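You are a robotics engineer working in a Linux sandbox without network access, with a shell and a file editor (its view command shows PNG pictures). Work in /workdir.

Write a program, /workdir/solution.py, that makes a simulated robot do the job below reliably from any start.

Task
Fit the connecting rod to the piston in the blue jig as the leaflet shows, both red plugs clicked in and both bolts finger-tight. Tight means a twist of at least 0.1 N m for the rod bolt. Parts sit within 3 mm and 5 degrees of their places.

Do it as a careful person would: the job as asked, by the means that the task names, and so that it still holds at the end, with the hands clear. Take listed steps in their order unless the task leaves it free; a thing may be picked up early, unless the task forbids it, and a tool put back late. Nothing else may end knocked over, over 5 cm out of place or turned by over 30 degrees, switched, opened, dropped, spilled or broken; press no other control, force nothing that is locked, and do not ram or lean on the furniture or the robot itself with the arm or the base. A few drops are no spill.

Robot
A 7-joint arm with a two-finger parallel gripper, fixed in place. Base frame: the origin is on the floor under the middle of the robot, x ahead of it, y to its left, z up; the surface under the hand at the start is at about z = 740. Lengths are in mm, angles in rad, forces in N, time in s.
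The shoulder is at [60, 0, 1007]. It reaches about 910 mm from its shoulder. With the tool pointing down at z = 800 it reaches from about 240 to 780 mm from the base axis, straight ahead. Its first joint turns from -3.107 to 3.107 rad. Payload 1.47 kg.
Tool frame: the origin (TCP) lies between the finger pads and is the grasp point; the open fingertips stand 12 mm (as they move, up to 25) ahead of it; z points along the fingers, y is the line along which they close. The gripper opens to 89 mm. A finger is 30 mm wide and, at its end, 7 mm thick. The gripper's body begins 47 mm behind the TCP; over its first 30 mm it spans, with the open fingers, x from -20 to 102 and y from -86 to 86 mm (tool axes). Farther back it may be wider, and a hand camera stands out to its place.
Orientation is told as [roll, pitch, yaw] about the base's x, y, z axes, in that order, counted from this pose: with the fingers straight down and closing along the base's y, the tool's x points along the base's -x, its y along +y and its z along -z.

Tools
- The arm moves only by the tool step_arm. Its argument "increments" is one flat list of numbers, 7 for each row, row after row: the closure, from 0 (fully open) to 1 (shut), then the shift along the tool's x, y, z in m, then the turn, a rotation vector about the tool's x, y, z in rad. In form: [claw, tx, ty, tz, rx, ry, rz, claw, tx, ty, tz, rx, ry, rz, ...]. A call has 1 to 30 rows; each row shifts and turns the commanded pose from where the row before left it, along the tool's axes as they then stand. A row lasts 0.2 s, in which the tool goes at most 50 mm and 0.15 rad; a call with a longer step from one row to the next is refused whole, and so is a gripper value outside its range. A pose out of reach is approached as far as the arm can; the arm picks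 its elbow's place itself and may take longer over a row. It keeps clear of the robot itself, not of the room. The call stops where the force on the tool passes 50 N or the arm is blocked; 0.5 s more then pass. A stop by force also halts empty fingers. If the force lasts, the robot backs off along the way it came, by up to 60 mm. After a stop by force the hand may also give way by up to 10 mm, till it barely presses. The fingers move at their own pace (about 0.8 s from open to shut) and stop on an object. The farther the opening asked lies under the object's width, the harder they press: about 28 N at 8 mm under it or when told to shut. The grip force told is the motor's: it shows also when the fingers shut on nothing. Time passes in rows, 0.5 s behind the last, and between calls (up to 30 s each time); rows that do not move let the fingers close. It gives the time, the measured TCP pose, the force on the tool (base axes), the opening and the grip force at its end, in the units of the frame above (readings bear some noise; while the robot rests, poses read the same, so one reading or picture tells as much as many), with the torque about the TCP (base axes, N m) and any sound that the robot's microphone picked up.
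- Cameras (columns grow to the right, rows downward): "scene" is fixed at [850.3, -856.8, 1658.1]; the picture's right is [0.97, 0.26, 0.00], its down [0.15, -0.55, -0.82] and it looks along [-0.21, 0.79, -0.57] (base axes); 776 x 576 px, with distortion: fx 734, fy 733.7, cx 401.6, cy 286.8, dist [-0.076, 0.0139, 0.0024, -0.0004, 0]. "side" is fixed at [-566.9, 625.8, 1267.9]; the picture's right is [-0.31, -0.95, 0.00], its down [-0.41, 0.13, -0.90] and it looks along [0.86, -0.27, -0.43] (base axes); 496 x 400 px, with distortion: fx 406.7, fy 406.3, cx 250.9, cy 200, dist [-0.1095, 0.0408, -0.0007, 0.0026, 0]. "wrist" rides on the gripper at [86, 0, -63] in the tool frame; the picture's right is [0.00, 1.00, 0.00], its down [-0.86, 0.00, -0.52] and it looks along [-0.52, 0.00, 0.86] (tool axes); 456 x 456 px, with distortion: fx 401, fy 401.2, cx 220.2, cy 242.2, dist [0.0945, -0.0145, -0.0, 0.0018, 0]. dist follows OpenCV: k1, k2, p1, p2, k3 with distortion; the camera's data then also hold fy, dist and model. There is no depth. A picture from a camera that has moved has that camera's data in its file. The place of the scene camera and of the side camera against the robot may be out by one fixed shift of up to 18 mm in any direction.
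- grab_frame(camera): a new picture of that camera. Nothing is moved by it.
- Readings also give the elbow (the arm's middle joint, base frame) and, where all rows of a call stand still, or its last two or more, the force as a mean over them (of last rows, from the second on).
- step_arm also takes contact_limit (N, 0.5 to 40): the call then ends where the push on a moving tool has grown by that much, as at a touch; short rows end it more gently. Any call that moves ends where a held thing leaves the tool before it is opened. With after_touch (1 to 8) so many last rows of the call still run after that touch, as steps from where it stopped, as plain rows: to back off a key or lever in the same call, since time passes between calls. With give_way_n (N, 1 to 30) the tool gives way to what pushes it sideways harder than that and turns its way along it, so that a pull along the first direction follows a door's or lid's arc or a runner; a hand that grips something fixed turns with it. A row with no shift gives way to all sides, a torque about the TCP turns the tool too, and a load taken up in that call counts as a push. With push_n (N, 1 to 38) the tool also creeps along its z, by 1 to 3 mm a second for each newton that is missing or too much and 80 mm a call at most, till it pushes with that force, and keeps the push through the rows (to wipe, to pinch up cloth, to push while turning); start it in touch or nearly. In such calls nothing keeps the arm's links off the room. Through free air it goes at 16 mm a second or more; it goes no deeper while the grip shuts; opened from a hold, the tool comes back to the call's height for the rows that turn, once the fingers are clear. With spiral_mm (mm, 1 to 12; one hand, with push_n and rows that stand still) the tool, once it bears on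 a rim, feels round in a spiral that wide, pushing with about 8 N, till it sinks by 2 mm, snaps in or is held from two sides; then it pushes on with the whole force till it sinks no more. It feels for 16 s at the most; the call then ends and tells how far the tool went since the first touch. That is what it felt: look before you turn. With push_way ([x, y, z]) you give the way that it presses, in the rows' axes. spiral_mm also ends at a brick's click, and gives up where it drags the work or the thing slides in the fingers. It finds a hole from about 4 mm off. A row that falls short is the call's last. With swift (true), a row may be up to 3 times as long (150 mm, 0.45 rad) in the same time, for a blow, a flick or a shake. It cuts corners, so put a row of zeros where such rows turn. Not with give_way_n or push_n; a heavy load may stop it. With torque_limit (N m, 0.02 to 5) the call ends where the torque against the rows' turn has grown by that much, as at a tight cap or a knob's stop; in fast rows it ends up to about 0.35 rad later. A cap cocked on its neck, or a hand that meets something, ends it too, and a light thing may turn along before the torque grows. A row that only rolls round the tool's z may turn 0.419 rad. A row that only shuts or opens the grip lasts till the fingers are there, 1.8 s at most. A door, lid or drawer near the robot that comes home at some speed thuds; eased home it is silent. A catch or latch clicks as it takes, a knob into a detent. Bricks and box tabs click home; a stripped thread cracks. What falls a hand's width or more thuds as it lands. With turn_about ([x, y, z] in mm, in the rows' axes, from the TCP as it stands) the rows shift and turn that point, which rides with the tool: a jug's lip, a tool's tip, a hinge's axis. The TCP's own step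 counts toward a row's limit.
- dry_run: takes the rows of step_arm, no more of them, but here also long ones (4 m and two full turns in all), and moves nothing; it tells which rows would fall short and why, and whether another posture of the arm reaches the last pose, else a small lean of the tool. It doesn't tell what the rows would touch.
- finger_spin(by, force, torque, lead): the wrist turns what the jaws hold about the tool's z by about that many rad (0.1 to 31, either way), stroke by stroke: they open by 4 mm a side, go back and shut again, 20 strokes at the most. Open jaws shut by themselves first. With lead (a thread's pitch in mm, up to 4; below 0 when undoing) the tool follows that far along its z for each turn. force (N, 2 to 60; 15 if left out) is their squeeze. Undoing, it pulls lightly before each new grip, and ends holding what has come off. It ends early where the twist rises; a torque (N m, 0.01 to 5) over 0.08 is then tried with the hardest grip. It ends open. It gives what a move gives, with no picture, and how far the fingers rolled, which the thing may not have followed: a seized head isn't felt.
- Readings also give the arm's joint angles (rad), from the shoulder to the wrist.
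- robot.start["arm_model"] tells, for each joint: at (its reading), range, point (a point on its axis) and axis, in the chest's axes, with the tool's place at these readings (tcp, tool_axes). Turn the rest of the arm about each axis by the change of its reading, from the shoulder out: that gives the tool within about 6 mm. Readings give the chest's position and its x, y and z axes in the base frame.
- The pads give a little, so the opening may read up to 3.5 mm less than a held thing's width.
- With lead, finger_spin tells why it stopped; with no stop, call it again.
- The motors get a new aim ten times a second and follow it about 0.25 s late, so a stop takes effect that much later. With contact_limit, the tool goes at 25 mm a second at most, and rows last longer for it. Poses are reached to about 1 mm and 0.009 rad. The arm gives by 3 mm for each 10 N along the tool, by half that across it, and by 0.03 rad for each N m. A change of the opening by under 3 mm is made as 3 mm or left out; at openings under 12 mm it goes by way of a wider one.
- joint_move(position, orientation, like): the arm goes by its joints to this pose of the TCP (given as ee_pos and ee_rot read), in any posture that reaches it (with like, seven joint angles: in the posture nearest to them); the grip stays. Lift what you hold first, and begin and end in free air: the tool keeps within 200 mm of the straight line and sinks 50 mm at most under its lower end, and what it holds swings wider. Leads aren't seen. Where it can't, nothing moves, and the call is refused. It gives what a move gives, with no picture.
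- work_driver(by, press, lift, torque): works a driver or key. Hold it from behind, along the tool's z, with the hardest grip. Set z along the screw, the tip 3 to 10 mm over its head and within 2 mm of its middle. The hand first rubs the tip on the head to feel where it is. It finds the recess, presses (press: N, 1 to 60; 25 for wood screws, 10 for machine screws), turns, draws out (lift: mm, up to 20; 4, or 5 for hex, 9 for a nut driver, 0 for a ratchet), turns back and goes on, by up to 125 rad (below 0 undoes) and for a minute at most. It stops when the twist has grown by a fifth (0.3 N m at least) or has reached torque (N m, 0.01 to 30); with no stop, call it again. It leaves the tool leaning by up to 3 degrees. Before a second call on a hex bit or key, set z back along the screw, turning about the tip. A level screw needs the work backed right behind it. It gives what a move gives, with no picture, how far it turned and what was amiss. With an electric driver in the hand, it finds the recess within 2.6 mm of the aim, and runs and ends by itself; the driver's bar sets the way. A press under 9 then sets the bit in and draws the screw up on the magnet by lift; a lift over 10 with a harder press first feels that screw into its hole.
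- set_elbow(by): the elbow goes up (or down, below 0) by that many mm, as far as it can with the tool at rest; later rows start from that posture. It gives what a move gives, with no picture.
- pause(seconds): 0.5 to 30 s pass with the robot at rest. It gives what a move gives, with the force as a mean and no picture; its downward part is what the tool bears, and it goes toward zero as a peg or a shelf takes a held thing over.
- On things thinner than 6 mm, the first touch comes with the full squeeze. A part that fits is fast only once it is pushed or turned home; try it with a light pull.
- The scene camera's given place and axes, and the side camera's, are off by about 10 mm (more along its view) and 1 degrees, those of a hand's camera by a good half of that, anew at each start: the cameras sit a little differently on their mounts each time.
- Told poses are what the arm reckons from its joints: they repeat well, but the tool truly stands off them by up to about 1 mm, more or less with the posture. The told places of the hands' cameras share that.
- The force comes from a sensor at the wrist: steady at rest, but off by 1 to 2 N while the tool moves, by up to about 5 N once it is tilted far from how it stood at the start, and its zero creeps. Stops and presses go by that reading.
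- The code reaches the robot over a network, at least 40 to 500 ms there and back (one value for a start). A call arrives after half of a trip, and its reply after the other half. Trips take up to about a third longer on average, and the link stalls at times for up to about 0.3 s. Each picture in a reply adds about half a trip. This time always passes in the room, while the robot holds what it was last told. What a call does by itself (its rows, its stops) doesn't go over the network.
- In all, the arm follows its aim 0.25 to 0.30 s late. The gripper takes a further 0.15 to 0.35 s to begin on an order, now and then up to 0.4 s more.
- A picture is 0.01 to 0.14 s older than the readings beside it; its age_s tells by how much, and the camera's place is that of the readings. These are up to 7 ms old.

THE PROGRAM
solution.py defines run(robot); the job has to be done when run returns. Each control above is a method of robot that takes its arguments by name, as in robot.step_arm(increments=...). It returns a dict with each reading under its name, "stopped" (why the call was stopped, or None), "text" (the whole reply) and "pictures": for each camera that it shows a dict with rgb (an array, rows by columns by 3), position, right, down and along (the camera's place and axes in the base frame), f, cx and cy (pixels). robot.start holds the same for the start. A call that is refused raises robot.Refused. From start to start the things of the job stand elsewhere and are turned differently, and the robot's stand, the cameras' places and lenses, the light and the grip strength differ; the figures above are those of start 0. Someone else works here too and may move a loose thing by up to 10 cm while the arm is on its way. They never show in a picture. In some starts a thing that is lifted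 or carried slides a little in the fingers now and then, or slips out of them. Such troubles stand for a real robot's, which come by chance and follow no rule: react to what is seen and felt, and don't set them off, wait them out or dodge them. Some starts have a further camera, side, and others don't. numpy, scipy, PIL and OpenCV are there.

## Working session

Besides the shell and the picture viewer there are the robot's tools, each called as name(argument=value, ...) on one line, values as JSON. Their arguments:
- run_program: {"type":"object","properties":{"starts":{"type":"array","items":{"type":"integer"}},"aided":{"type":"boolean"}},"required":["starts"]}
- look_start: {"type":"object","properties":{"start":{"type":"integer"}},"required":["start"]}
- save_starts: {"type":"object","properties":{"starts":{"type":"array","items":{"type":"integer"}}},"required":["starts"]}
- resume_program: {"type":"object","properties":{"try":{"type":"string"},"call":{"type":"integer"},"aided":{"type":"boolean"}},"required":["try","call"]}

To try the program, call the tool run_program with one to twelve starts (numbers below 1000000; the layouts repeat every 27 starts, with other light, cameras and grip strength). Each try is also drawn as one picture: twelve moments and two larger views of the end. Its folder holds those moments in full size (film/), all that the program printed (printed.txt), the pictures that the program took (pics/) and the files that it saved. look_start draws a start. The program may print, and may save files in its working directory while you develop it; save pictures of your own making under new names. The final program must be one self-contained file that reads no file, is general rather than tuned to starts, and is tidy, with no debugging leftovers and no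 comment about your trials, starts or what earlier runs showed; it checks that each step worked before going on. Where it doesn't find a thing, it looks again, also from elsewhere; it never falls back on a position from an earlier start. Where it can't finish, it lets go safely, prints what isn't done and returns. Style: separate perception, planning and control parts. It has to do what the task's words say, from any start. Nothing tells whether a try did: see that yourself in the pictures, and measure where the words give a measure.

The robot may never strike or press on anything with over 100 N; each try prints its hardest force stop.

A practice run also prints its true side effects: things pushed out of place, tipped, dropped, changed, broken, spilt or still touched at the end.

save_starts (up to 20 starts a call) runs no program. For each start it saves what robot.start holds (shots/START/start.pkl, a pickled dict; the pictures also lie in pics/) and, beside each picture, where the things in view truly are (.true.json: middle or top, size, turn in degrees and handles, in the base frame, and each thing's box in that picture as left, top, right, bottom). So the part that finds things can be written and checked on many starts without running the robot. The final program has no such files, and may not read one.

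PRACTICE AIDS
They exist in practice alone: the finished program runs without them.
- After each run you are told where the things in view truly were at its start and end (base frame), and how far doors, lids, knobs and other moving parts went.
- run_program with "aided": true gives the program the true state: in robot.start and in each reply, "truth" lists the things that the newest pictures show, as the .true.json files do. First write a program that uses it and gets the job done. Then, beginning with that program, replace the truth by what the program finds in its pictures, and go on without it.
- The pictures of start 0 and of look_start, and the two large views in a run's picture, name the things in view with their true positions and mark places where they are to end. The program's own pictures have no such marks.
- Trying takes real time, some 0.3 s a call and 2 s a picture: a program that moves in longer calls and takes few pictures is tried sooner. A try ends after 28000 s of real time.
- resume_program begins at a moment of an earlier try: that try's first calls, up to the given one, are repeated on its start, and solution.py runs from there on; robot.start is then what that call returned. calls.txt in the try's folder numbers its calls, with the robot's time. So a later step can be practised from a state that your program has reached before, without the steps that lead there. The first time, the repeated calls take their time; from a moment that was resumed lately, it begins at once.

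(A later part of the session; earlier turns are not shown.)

View /workdir/v/a.png

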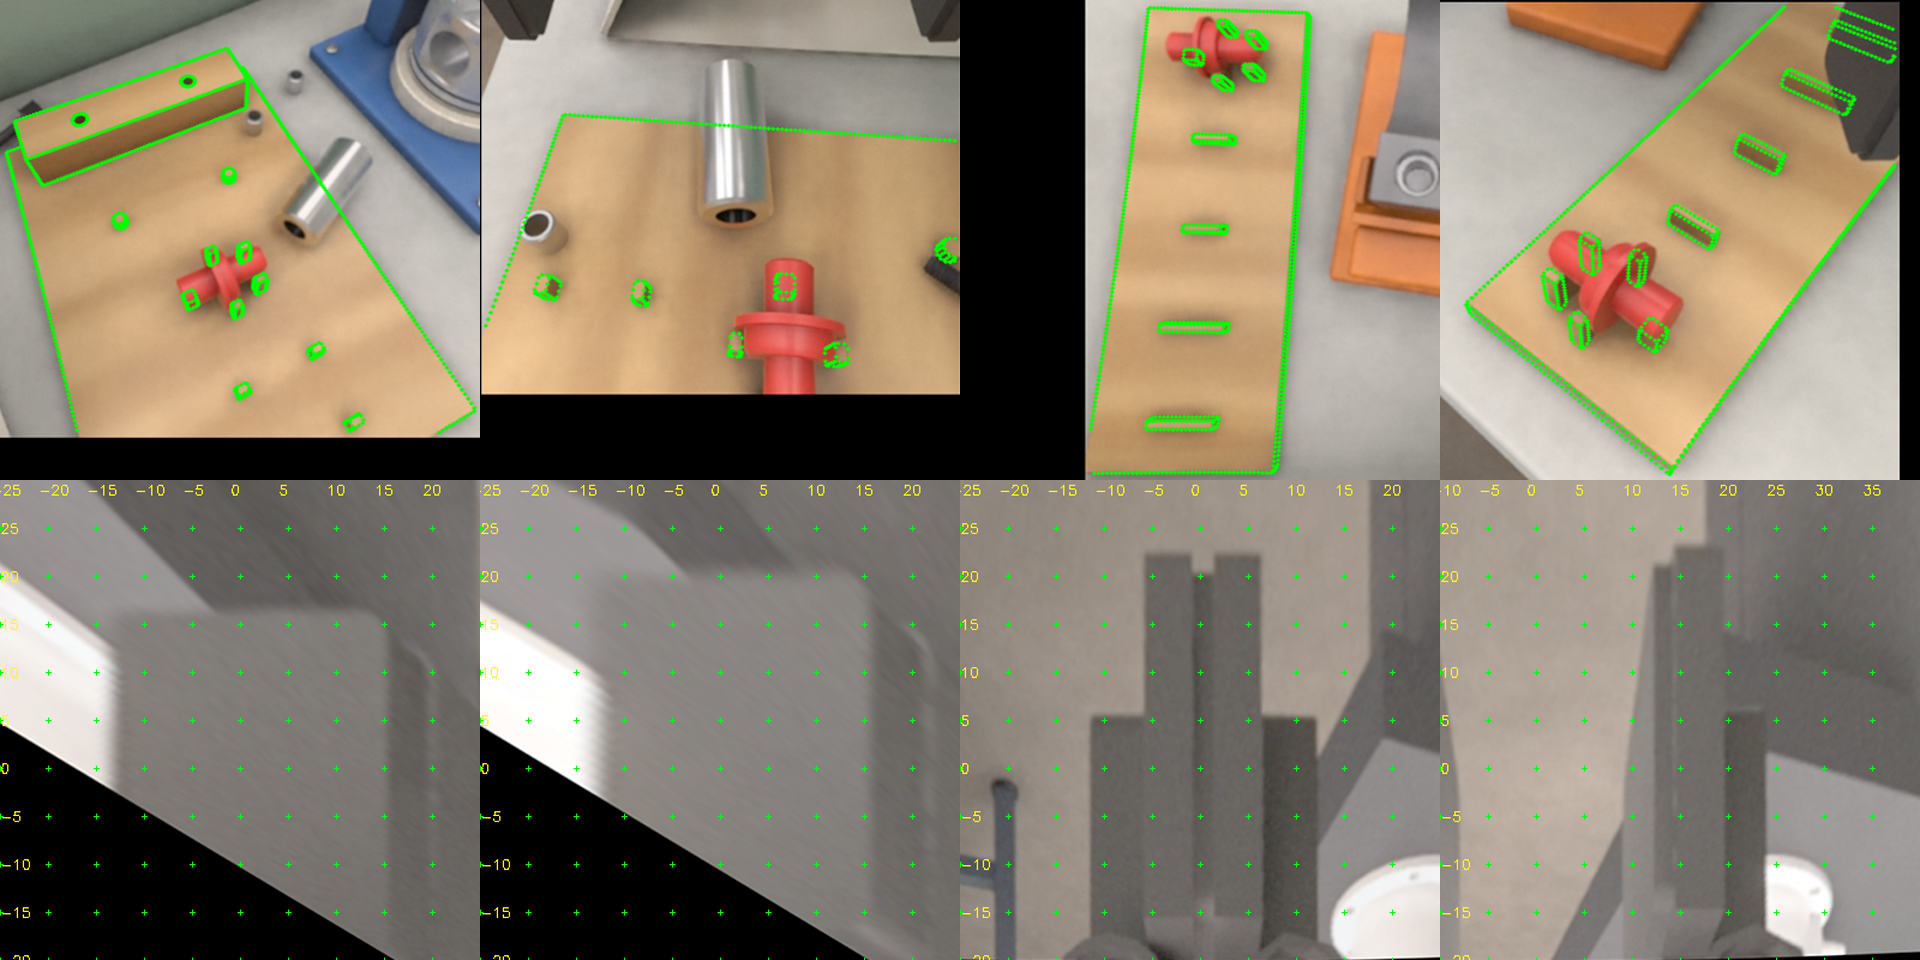

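View /workdir/v/b.png

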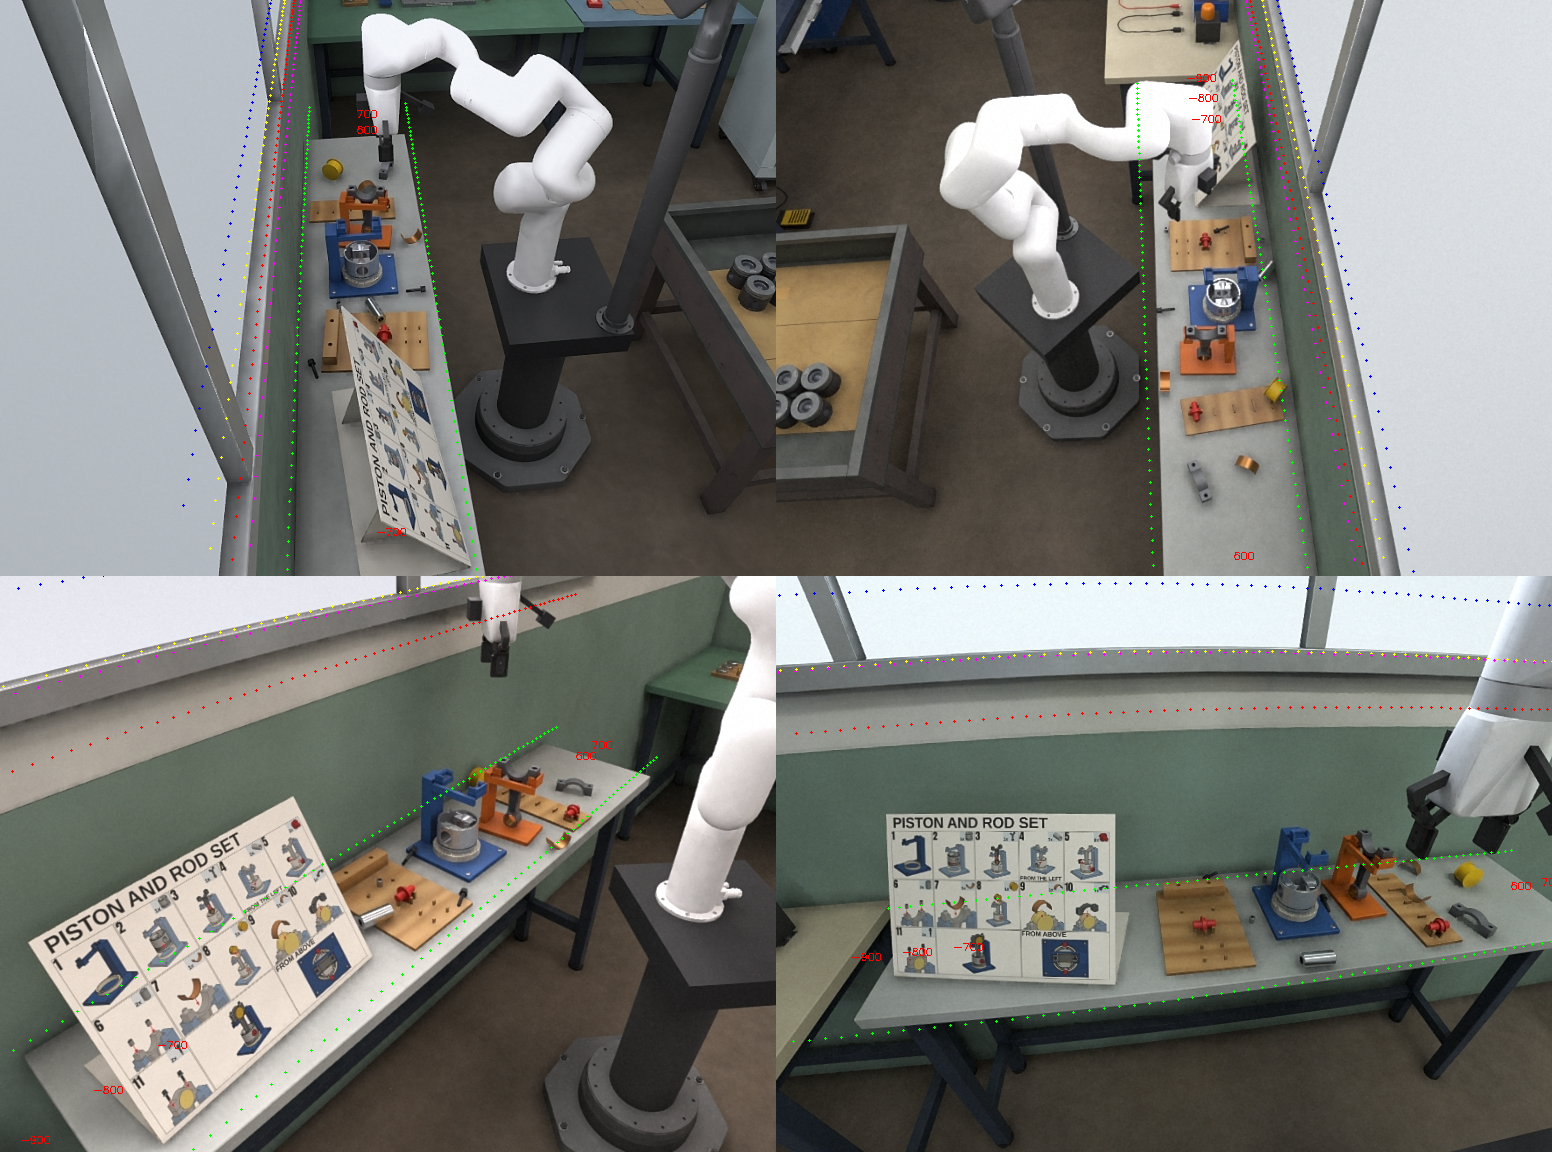

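```bash
cd /workdir && ls && wc -l src/* *.py && cat src/a_geom.py
```

```text
D4.npy
devlib.py
e1.py
e2.py
e3.py
e4.py
fitdims.py
jig1.pkl
jig4.pkl
lib0.py
m1.py
m10.py
m2.py
m3.py
m4.py
m5.py
m6.py
m7.py
m8.py
m9.py
meas.py
mont.py
pics
runs
shots
solution.py
src
start0
t_kin.py
v
   95 src/a_geom.py
  100 src/b_mesh.py
  159 src/d1_view.py
   76 src/p1_kin.py
   43 devlib.py
   16 e1.py
   31 e2.py
   19 e3.py
   38 e4.py
   64 fitdims.py
   38 lib0.py
   29 m1.py
   28 m10.py
    9 m2.py
    5 m3.py
   25 m4.py
    9 m5.py
   10 m6.py
   15 m7.py
   45 m8.py
   16 m9.py
   21 meas.py
   14 mont.py
  252 solution.py
   10 t_kin.py
 1167 total
"""Fits the connecting rod to the piston in the blue jig, step by step as the leaflet shows.

Lengths are in mm, angles in rad, poses are 4 x 4 matrices in the base frame.
The jig frame has its origin on the bench under the piston, x to the right along the
gudgeon pin, y towards the wall and z up.
"""
import itertools
import math

import cv2
import numpy as np
from scipy import ndimage
from scipy.spatial.transform import Rotation

# ======================================================================================
# Geometry
# ======================================================================================

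X, Y, Z = np.eye(3)
TOOL_DOWN = np.diag([-1.0, 1.0, -1.0])
rad = np.radians


def unit(v):
    v = np.asarray(v, float)
    return v / np.maximum(np.linalg.norm(v, axis=-1, keepdims=True), 1e-12)


def turn(rotvec):
    return Rotation.from_rotvec(rotvec).as_matrix()


def rotvec(R):
    return Rotation.from_matrix(R).as_rotvec()


def pose(p=(0, 0, 0), R=None):
    T = np.eye(4)
    T[:3, 3] = p
    if R is not None:
        T[:3, :3] = R
    return T


def spin(axis, angle):
    return pose(R=turn(np.asarray(axis) * angle))


def shifted(T, d):
    """T moved by d, given in the frame that T is given in."""
    return pose(T[:3, 3] + d, T[:3, :3])


def inv(T):
    return pose(-T[:3, :3].T @ T[:3, 3], T[:3, :3].T)


def apply(T, points):
    return np.asarray(points, float) @ T[:3, :3].T + T[:3, 3]


def twist(v):
    """The small motion with shift v[:3] and turn v[3:]."""
    return pose(v[:3], turn(v[3:]))


def frame_from(z, y):
    """Rotation whose z axis is z and whose y axis is as near to y as may be."""
    z = unit(z)
    y = unit(y - z * np.dot(y, z))
    return np.column_stack([np.cross(y, z), y, z])


def heading(v):
    return math.atan2(v[1], v[0])


def level(angle):
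    return np.array([math.cos(angle), math.sin(angle), 0.0])


def angle_between(a, b):
    return math.acos(float(np.clip(np.dot(unit(a), unit(b)), -1, 1)))


def gap(A, B):
    """Distance and angle between two poses."""
    return np.linalg.norm(A[:3, 3] - B[:3, 3]), np.linalg.norm(rotvec(A[:3, :3].T @ B[:3, :3]))


def between(A, B, s):
    return pose(A[:3, 3] + s * (B[:3, 3] - A[:3, 3]),
                A[:3, :3] @ turn(s * rotvec(A[:3, :3].T @ B[:3, :3])))
```

```bash
cd /workdir && cat src/b_mesh.py src/d1_view.py src/p1_kin.py devlib.py
```

```text
class Mesh:
    """Triangles of a thing, and points along the edges that may show in a picture."""

    def __init__(self, solids, marks=(), spacing=2.0):
        self.triangles = np.concatenate(solids)
        self.normals = self._normals(self.triangles)
        edges = np.concatenate([self._edges(s) for s in solids] + list(marks))
        a, b, first, second = edges.transpose(1, 0, 2)
        length = np.linalg.norm(b - a, axis=1)
        counts = np.maximum(1, np.round(length / spacing)).astype(int)
        which = np.repeat(np.arange(len(edges)), counts)
        share = np.concatenate([(np.arange(n) + 0.5) / n for n in counts])
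        self.points = a[which] + share[:, None] * (b - a)[which]
        self.tangents = unit(b - a)[which]
        self.lengths = (length / counts)[which]
        self.sides = np.stack([first, second])[:, which]
        bend = np.sum(first * second, axis=1)
        self.sharp = ((bend < math.cos(rad(28))) | (bend > 0.99999))[which]
        corners = self.triangles.reshape(-1, 3)
        self.corners = np.unique(corners.round(3), axis=0)
        self.middle = (corners.min(0) + corners.max(0)) / 2
        self.radius = np.linalg.norm(corners - self.middle, axis=1).max()

    @staticmethod
    def _normals(t):
        return unit(np.cross(t[:, 1] - t[:, 0], t[:, 2] - t[:, 0]))

    @classmethod
    def _edges(cls, triangles):
        """Rows of: both ends of an edge and the normals of its two faces."""
        seen, edges = {}, []
        for corners, normal in zip(triangles, cls._normals(triangles)):
            keys = [tuple(c) for c in corners.round(4) + 0.0]
            for i, j in ((0, 1), (1, 2), (2, 0)):
                other = seen.get((keys[j], keys[i]))
                seen[keys[i], keys[j]] = normal
                if other is not None and np.dot(other, normal) < 0.9999:
                    edges.append([corners[i], corners[j], normal, other])
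        return np.array(edges)


def prism(outline, x0, x1):
    """Solid between x0 and x1 whose (y, z) outline runs anticlockwise."""
    def left_of(a, b, c):
        return (b[0] - a[0]) * (c[1] - a[1]) - (b[1] - a[1]) * (c[0] - a[0])

    ring = [tuple(p) for p in outline]
    faces = []
    for a, b in zip(ring, ring[1:] + ring[:1]):
        faces += [[(x0, *a), (x0, *b), (x1, *b)], [(x0, *a), (x1, *b), (x1, *a)]]
    while len(ring) > 2:
        for i in range(len(ring)):
            ear = a, b, c = ring[i - 2], ring[i - 1], ring[i]
            if left_of(a, b, c) > 1e-9 and not any(
                    min(left_of(a, b, p), left_of(b, c, p), left_of(c, a, p)) > -1e-9
                    for p in ring if p not in ear):
                break
        faces += [[(x1, *a), (x1, *b), (x1, *c)], [(x0, *c), (x0, *b), (x0, *a)]]
        del ring[i - 1]
    return np.array(faces, float)


def block(xs, ys, zs):
    (y0, y1), (z0, z1) = sorted(ys), sorted(zs)
    return prism([(y0, z0), (y1, z0), (y1, z1), (y0, z1)], *sorted(xs))


def lathe(profile, facets=24):
    """Solid turned about z whose (radius, z) profile runs anticlockwise."""
    angles = np.arange(facets + 1) % facets * 2 * np.pi / facets
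    rings = [np.column_stack([r * np.cos(angles), r * np.sin(angles), z + 0 * angles])
             for r, z in profile]
    faces = []
    for i, (low, high) in enumerate(zip(rings, rings[1:])):
        if profile[i][0] > 0:
            faces.append(np.stack([low[:-1], low[1:], high[1:]], 1))
        if profile[i + 1][0] > 0:
            faces.append(np.stack([low[:-1], high[1:], high[:-1]], 1))
    return np.concatenate(faces)


def tube(inner, outer, z0, z1, facets=24):
    return lathe([(inner, z0), (outer, z0), (outer, z1), (inner, z1), (inner, z0)], facets)


def arc(radius, start, end, steps=12, centre=(0, 0)):
    angles = np.linspace(start, end, steps + 1)
    return [(centre[0] + radius * math.cos(a), centre[1] + radius * math.sin(a)) for a in angles]


def hole_mark(centre, radius, T=np.eye(4)):
    """The rim of a hole in a face that looks along z, as edges of a Mesh."""
    rim = apply(T, [(*p, centre[2]) for p in arc(radius, 0, 2 * np.pi, 20, centre)])
    normals = np.tile(T[:3, 2], (len(rim) - 1, 1))
    return np.stack([rim[:-1], rim[1:], normals, normals], 1)


Z_TO_X = spin(Y, np.pi / 2)


# ======================================================================================
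# Perception
# ======================================================================================

class View:
    """One picture, with its lens and the place of its camera."""

    def __init__(self, picture, tool=None, opening=None):
        self.rgb = picture["rgb"]
        self.focal = np.array([picture["f"], picture.get("fy", picture["f"])])
        self.centre = np.array([picture["cx"], picture["cy"]])
        self.dist = np.array(picture.get("dist", np.zeros(5)), float)
        self.size = np.array(self.rgb.shape[1::-1])
        axes = np.array([picture["right"], picture["down"], picture["along"]]).T
        self.told = pose(picture["position"], Rotation.from_matrix(axes).as_matrix())
        self.T = self.told
        self.tool, self.opening = tool, opening
        self._gradients = None

    @property
    def position(self):
        return self.T[:3, 3]

    @property
    def gradients(self):
        if self._gradients is None:
            smooth = cv2.GaussianBlur(self.rgb.astype(np.float32), (0, 0), 0.7)
            self._gradients = [cv2.Scharr(smooth, -1, *d, scale=1 / 32) for d in ((1, 0), (0, 1))]
        return self._gradients

    def pixels(self, local):
        """Pixels of points that are given in the camera's frame."""
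        flat = np.clip(local[..., :2] / np.maximum(local[..., 2:], 1.0), -1.3, 1.3)
        x, y = flat[..., 0], flat[..., 1]
        k1, k2, p1, p2 = self.dist[:4]
        rr = x * x + y * y
        gain = 1 + rr * (k1 + rr * k2)
        bent = np.stack([x * gain + 2 * p1 * x * y + p2 * (rr + 2 * x * x),
                         y * gain + 2 * p2 * x * y + p1 * (rr + 2 * y * y)], -1)
        return bent * self.focal + self.centre

    def project(self, points):
        return self.pixels(apply(inv(self.T), points))

    def within(self, uv, border=2):
        return np.all((uv >= border) & (uv <= self.size - 1 - border), axis=-1)

    def rays(self, uv):
        uv = np.asarray(uv, float)
        flat = cv2.undistortPoints(((uv - self.centre) / self.focal).reshape(-1, 1, 2), np.eye(3), self.dist)
        return np.insert(flat.reshape(uv.shape), 2, 1, axis=-1) @ self.T[:3, :3].T

    def on_level(self, uv, z):
        rays = self.rays(uv)
        return self.position + rays * (z - self.position[2]) / np.minimum(rays[..., 2:], -1e-3)

    def silhouette(self, bodies):
        mask = np.zeros(self.rgb.shape[:2], np.uint8)
        for body in bodies:
            local = apply(inv(self.T) @ body.T, body.mesh.triangles)
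            local = local[(local[..., 2] > 5).all(1) & (np.linalg.det(local) < 0)]
            for corners in np.round(self.pixels(local) * 8).astype(np.int32):
                cv2.fillConvexPoly(mask, corners, 1, shift=3)
        return mask > 0

    def hidden(self, points, bodies, slack=0.8):
        """Which of the points lie behind one of the bodies."""
        rays = points - self.position
        hidden = np.zeros(len(points), bool)
        ranges = np.linalg.norm(rays, axis=1)
        for body in bodies:
            middle = apply(body.T, body.mesh.middle) - self.position
            nearest = np.clip(rays @ middle / ranges ** 2, 0, 1)[:, None] * rays
            near = np.flatnonzero(~hidden & (np.linalg.norm(nearest - middle, axis=1) < body.mesh.radius))
            if not len(near):
                continue
            eye = apply(inv(body.T), self.position)
            corners = body.mesh.triangles - eye
            corners = corners[np.sum(corners[:, 0] * body.mesh.normals, axis=1) < 0]
            walls = np.cross(np.roll(corners, -1, axis=1), corners)
            volume = np.sum(walls[:, 0] * corners[:, 2], axis=1).astype(np.float32)
            local = (rays[near] @ body.T[:3, :3]).astype(np.float32)
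            a, b, c = (local @ walls[:, i].T.astype(np.float32) for i in range(3))
            reach = (1 - slack / ranges[near, None]).astype(np.float32)
            hidden[near] = ((a > 0) & (b > 0) & (c > 0) & (volume < (a + b + c) * reach)).any(1)
        return hidden


def sample(image, uv):
    """Values of the image at the pixels uv, which have two leading axes."""
    return cv2.remap(image, uv.astype(np.float32), None, cv2.INTER_LINEAR, borderMode=cv2.BORDER_REPLICATE)


class Body:
    """A mesh at a pose."""

    def __init__(self, mesh, T):
        self.mesh, self.T = mesh, T


class Outline:
    """The edge points of a body that a view shows, and the picture's edges near each."""

    def __init__(self, view, body, others=()):
        mesh = body.mesh
        eye = apply(inv(body.T), view.position)
        faces = np.sum(mesh.sides * (eye - mesh.points), axis=2) > 0
        index = np.flatnonzero((faces[0] != faces[1]) | (mesh.sharp & faces[0]))
        to_camera = inv(view.T) @ body.T
        index = index[view.within(view.pixels(apply(to_camera, mesh.points[index])), 3)]
        index = index[~view.hidden(apply(body.T, mesh.points[index]), [*others, body])]
        self.view, self.index = view, index
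        self.contour = (faces[0] != faces[1])[index]
        self.points = apply(body.T, mesh.points[index])
        local = apply(to_camera, mesh.points[index])
        self.uv = view.pixels(local)
        slopes = np.stack([view.pixels(local + 0.01 * d) - self.uv for d in view.T[:3, :3]], 2) / 0.01
        along = np.einsum("nij,nj->ni", slopes, mesh.tangents[index] @ body.T[:3, :3].T)
        self.weights = np.minimum(np.linalg.norm(along, axis=1) * mesh.lengths[index], 12) / 4
        self.normals = unit(along[:, ::-1] * [1, -1])
        self.pull = np.einsum("ni,nij->nj", self.normals, slopes)

    def search(self, reach, keep=4):
        """Offsets along the normals and strengths (0 to 1) of the best edges within reach."""
        if not len(self.uv):
            return np.zeros((0, keep)), np.zeros((0, keep))
        steps = np.arange(-math.ceil(reach) - 1, math.ceil(reach) + 2)
        uv = self.uv[:, None] + steps[:, None] * self.normals[:, None]
        gx, gy = (sample(g, uv) for g in self.view.gradients)
        nx, ny = self.normals.T[:, :, None, None]
        across = np.linalg.norm(gx * nx + gy * ny, axis=2)
        along = np.linalg.norm(gx * ny - gy * nx, axis=2)[:, 1:-1]
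        before, peak, after = across[:, :-2], across[:, 1:-1], across[:, 2:]
        offsets = steps[1:-1] + 0.5 * (after - before) / np.maximum(2 * peak - before - after, 1e-3)
        clear = np.maximum(peak - 1.5 * along - 1.0, 0) * ((peak > before) & (peak >= after))
        best = np.argsort(-clear, axis=1)[:, :keep]
        clear = np.take_along_axis(clear, best, 1)
        return np.where(clear > 0, np.take_along_axis(offsets, best, 1), 99.0), clear / (clear + 6)

    def jacobian(self, pivot):
        """Pixels along the normals for each shift of the body and each turn about pivot."""
        return np.column_stack([self.pull, np.cross(self.points - pivot, self.pull)])


def settle(J, offsets, strengths, weights, stiffness, bias, reach):
    """The step that lays most edge points on edges, matched softly and ever more strictly.

    stiffness and bias give the prior: the cost of a step s is s' stiffness s / 2 + bias' s.
    """
    step = np.zeros(J.shape[1])
    for sigma in np.geomspace(max(reach / 2, 0.8), 0.6, 9):
        misses = offsets - (J @ step)[:, None]
        odds = strengths * np.exp(-0.5 * (misses / sigma) ** 2)
        odds *= (weights / (odds.sum(1) + 0.25))[:, None] / sigma ** 2
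        information = J.T @ (J * odds.sum(1)[:, None])
        step = np.linalg.solve(information + stiffness, J.T @ (odds * offsets).sum(1) - bias)
    return step, information


# ======================================================================================
# Planning
# ======================================================================================

class Kinematics:
    """Forward and inverse kinematics of the arm, for many postures at once."""

    ABOVE_LOW = np.array([0.1, 0.1, 0.1, 0.6, 0.15, 0.15, 0.2])
    BELOW_HIGH = np.array([0.1, 0.1, 0.1, 0.08, 0.15, 0.15, 0.2])

    def __init__(self, start):
        model = start["arm_model"]
        chest = pose(start["chest position"], np.array(start["chest axes"]).T)
        self.zero = np.array(model["at"])
        self.points = apply(chest, model["point"])
        self.axes = unit(np.array(model["axis"]) @ chest[:3, :3].T)
        axes = Rotation.from_matrix(np.array(model["tool_axes"]).T).as_matrix()
        self.tool = chest @ pose(model["tcp"], axes)
        self.low, self.high = np.array(model["range"]).T
        self.shoulder = self.points[1]
        self.cross = np.array([np.cross(np.eye(3), a) for a in self.axes])

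    def forward(self, q):
        """Tool poses, and a point and the axis of each joint."""
        q = np.atleast_2d(q) - self.zero
        n = len(q)
        R, t = np.tile(np.eye(3), (n, 1, 1)), np.zeros((n, 3))
        points, axes = np.empty((n, 7, 3)), np.empty((n, 7, 3))
        for i, K in enumerate(self.cross):
            points[:, i], axes[:, i] = R @ self.points[i] + t, R @ self.axes[i]
            s, c = np.sin(q[:, i, None, None]), np.cos(q[:, i, None, None])
            R = R @ (np.eye(3) + s * K + (1 - c) * (K @ K))
            t = points[:, i] - R @ self.points[i]
        T = np.tile(np.eye(4), (n, 1, 1))
        T[:, :3, :3], T[:, :3, 3] = R @ self.tool[:3, :3], R @ self.tool[:3, 3] + t
        return T, points, axes

    def refine(self, goals, q, rounds=25):
        """Postures near q that reach the goals, joint 3 held; and whether they do."""
        q = np.array(q, float)
        free = [0, 1, 3, 4, 5, 6]
        error = np.zeros((len(q), 6))
        busy = np.arange(len(q))
        for _ in range(rounds):
            T, points, axes = self.forward(q[busy])
            G = goals[busy]
            error[busy, :3] = (G[:, :3, 3] - T[:, :3, 3]) / 300
            error[busy, 3:] = rotvec(G[:, :3, :3] @ T[:, :3, :3].transpose(0, 2, 1))
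            J = np.concatenate([np.cross(axes, T[:, None, :3, 3] - points) / 300, axes], 2)[:, free]
            step = np.linalg.solve(J @ J.transpose(0, 2, 1) + 4e-4 * np.eye(6),
                                   J @ error[busy, :, None])[..., 0]
            step /= np.maximum(1, np.abs(step).max(1, keepdims=True) / 0.5)
            q[busy[:, None], free] += step
            q[:, 3] = np.maximum(q[:, 3], self.low[3] + self.ABOVE_LOW[3] - 0.02)
            busy = busy[np.abs(error[busy]).max(1) > 3e-4]
            if not len(busy):
                break
        return q, np.abs(error).max(1) < 1e-3

    def within_limits(self, q):
        return np.all((q > self.low + self.ABOVE_LOW) & (q < self.high - self.BELOW_HIGH), axis=-1)

    def solve(self, goals, swing=0.0):
        """Elbow-up postures for the goals, with joint 3 at swing; and which of them are valid."""
        goals = np.asarray(goals).reshape(-1, 4, 4)
        wrist = goals[:, :3, 3] - 250 * goals[:, :3, 2] - self.shoulder
        q = np.tile([0.0, 0.35, swing, 1.35, 0.0, 1.4, 0.0], (len(goals), 1))
        q[:, 0] = np.arctan2(wrist[:, 1], wrist[:, 0]) - 0.7 * swing
        T = self.forward(q)[0]
        D = T[:, :3, :3].transpose(0, 2, 1) @ goals[:, :3, :3]
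        q[:, 6] = np.arctan2(D[:, 1, 0] - D[:, 0, 1], D[:, 0, 0] + D[:, 1, 1])
        q, reached = self.refine(goals, q)
        q[:, [0, 4, 6]] = (q[:, [0, 4, 6]] + np.pi) % (2 * np.pi) - np.pi
        return q, reached & self.within_limits(q)


import pickle
class Dev:
    def __init__(s,robot):
        s.r=robot; s.K=Kinematics(robot.start); s.up(robot.start); s.claw=0.; s.shots=[]
    def up(s,d):
        s.d=d; s.T=pose(d['ee_pos'],Rotation.from_euler('xyz',d['ee_rot']).as_matrix()@TOOL_DOWN); s.q=np.array(d['joint angles']); return d
    def rows(s,G,step=45,ang=.14,A=None):
        A=s.T if A is None else A
        dp=G[:3,3]-A[:3,3]; rv=rotvec(A[:3,:3].T@G[:3,:3])
        n=max(1,math.ceil(np.linalg.norm(dp)/step),math.ceil(np.linalg.norm(rv)/ang))
        out=[];Rc=A[:3,:3]
        for i in range(n):
            out.append([s.claw,*(Rc.T@dp/n/1000),*(rv/n)]); Rc=Rc@turn(rv/n)
        return out
    def go(s,G,step=45,**kw):
        rows=s.rows(G,step)
        for i in range(0,len(rows),30):
            d=s.up(s.r.step_arm(increments=[float(x) for r in rows[i:i+30] for x in r],**kw))
            if d['stopped']: print('stopped',d['stopped']); break
        return d
    def jump(s,G):
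        q,ok=s.K.solve(G)
        if not ok[0]: print('no ik',q[0].round(2)); return None
        t=s.d['clock']
        try:
            d=s.up(s.r.joint_move(position=G[:3,3].tolist(),orientation=Rotation.from_matrix(G[:3,:3]@TOOL_DOWN).as_euler('xyz').tolist(),like=q[0].tolist()))
        except s.r.Refused as e:
            print('refused',e); return None
        print('jump',np.round(gap(s.T,G),3),(s.q-q[0]).round(2),round(d['clock']-t,1),d['stopped'])
        return d
    def grip(s,opening):
        s.claw=float(np.clip(1-opening/88.8,0,1)); return s.up(s.r.step_arm(increments=[s.claw,0,0,0,0,0,0]))
    def snap(s,cam='wrist',tag=None):
        d=s.r.grab_frame(camera=cam); d['pose']=s.d; d['tag']=tag; s.shots.append(d); return d
    def save(s,name='shots.pkl'):
        pickle.dump(s.shots,open(name,'wb'))
MOUNT=pose([86.4,0,-63.4],np.array([[0,1,0],[-.857,0,-.5153],[-.5153,0,.857]]).T)
MOUNT[:3,:3]=Rotation.from_matrix(MOUNT[:3,:3]).as_matrix()
def viewpose(t,az,tilt,dist):
    """camera looks toward azimuth az; tool tilted by tilt (positive: camera looks more level)"""
    R=turn(Z*az)@turn(-Y*tilt)@TOOL_DOWN
    C=R@MOUNT[:3,:3]
    return pose(np.asarray(t)-C[:,2]*dist-R@MOUNT[:3,3],R)
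```

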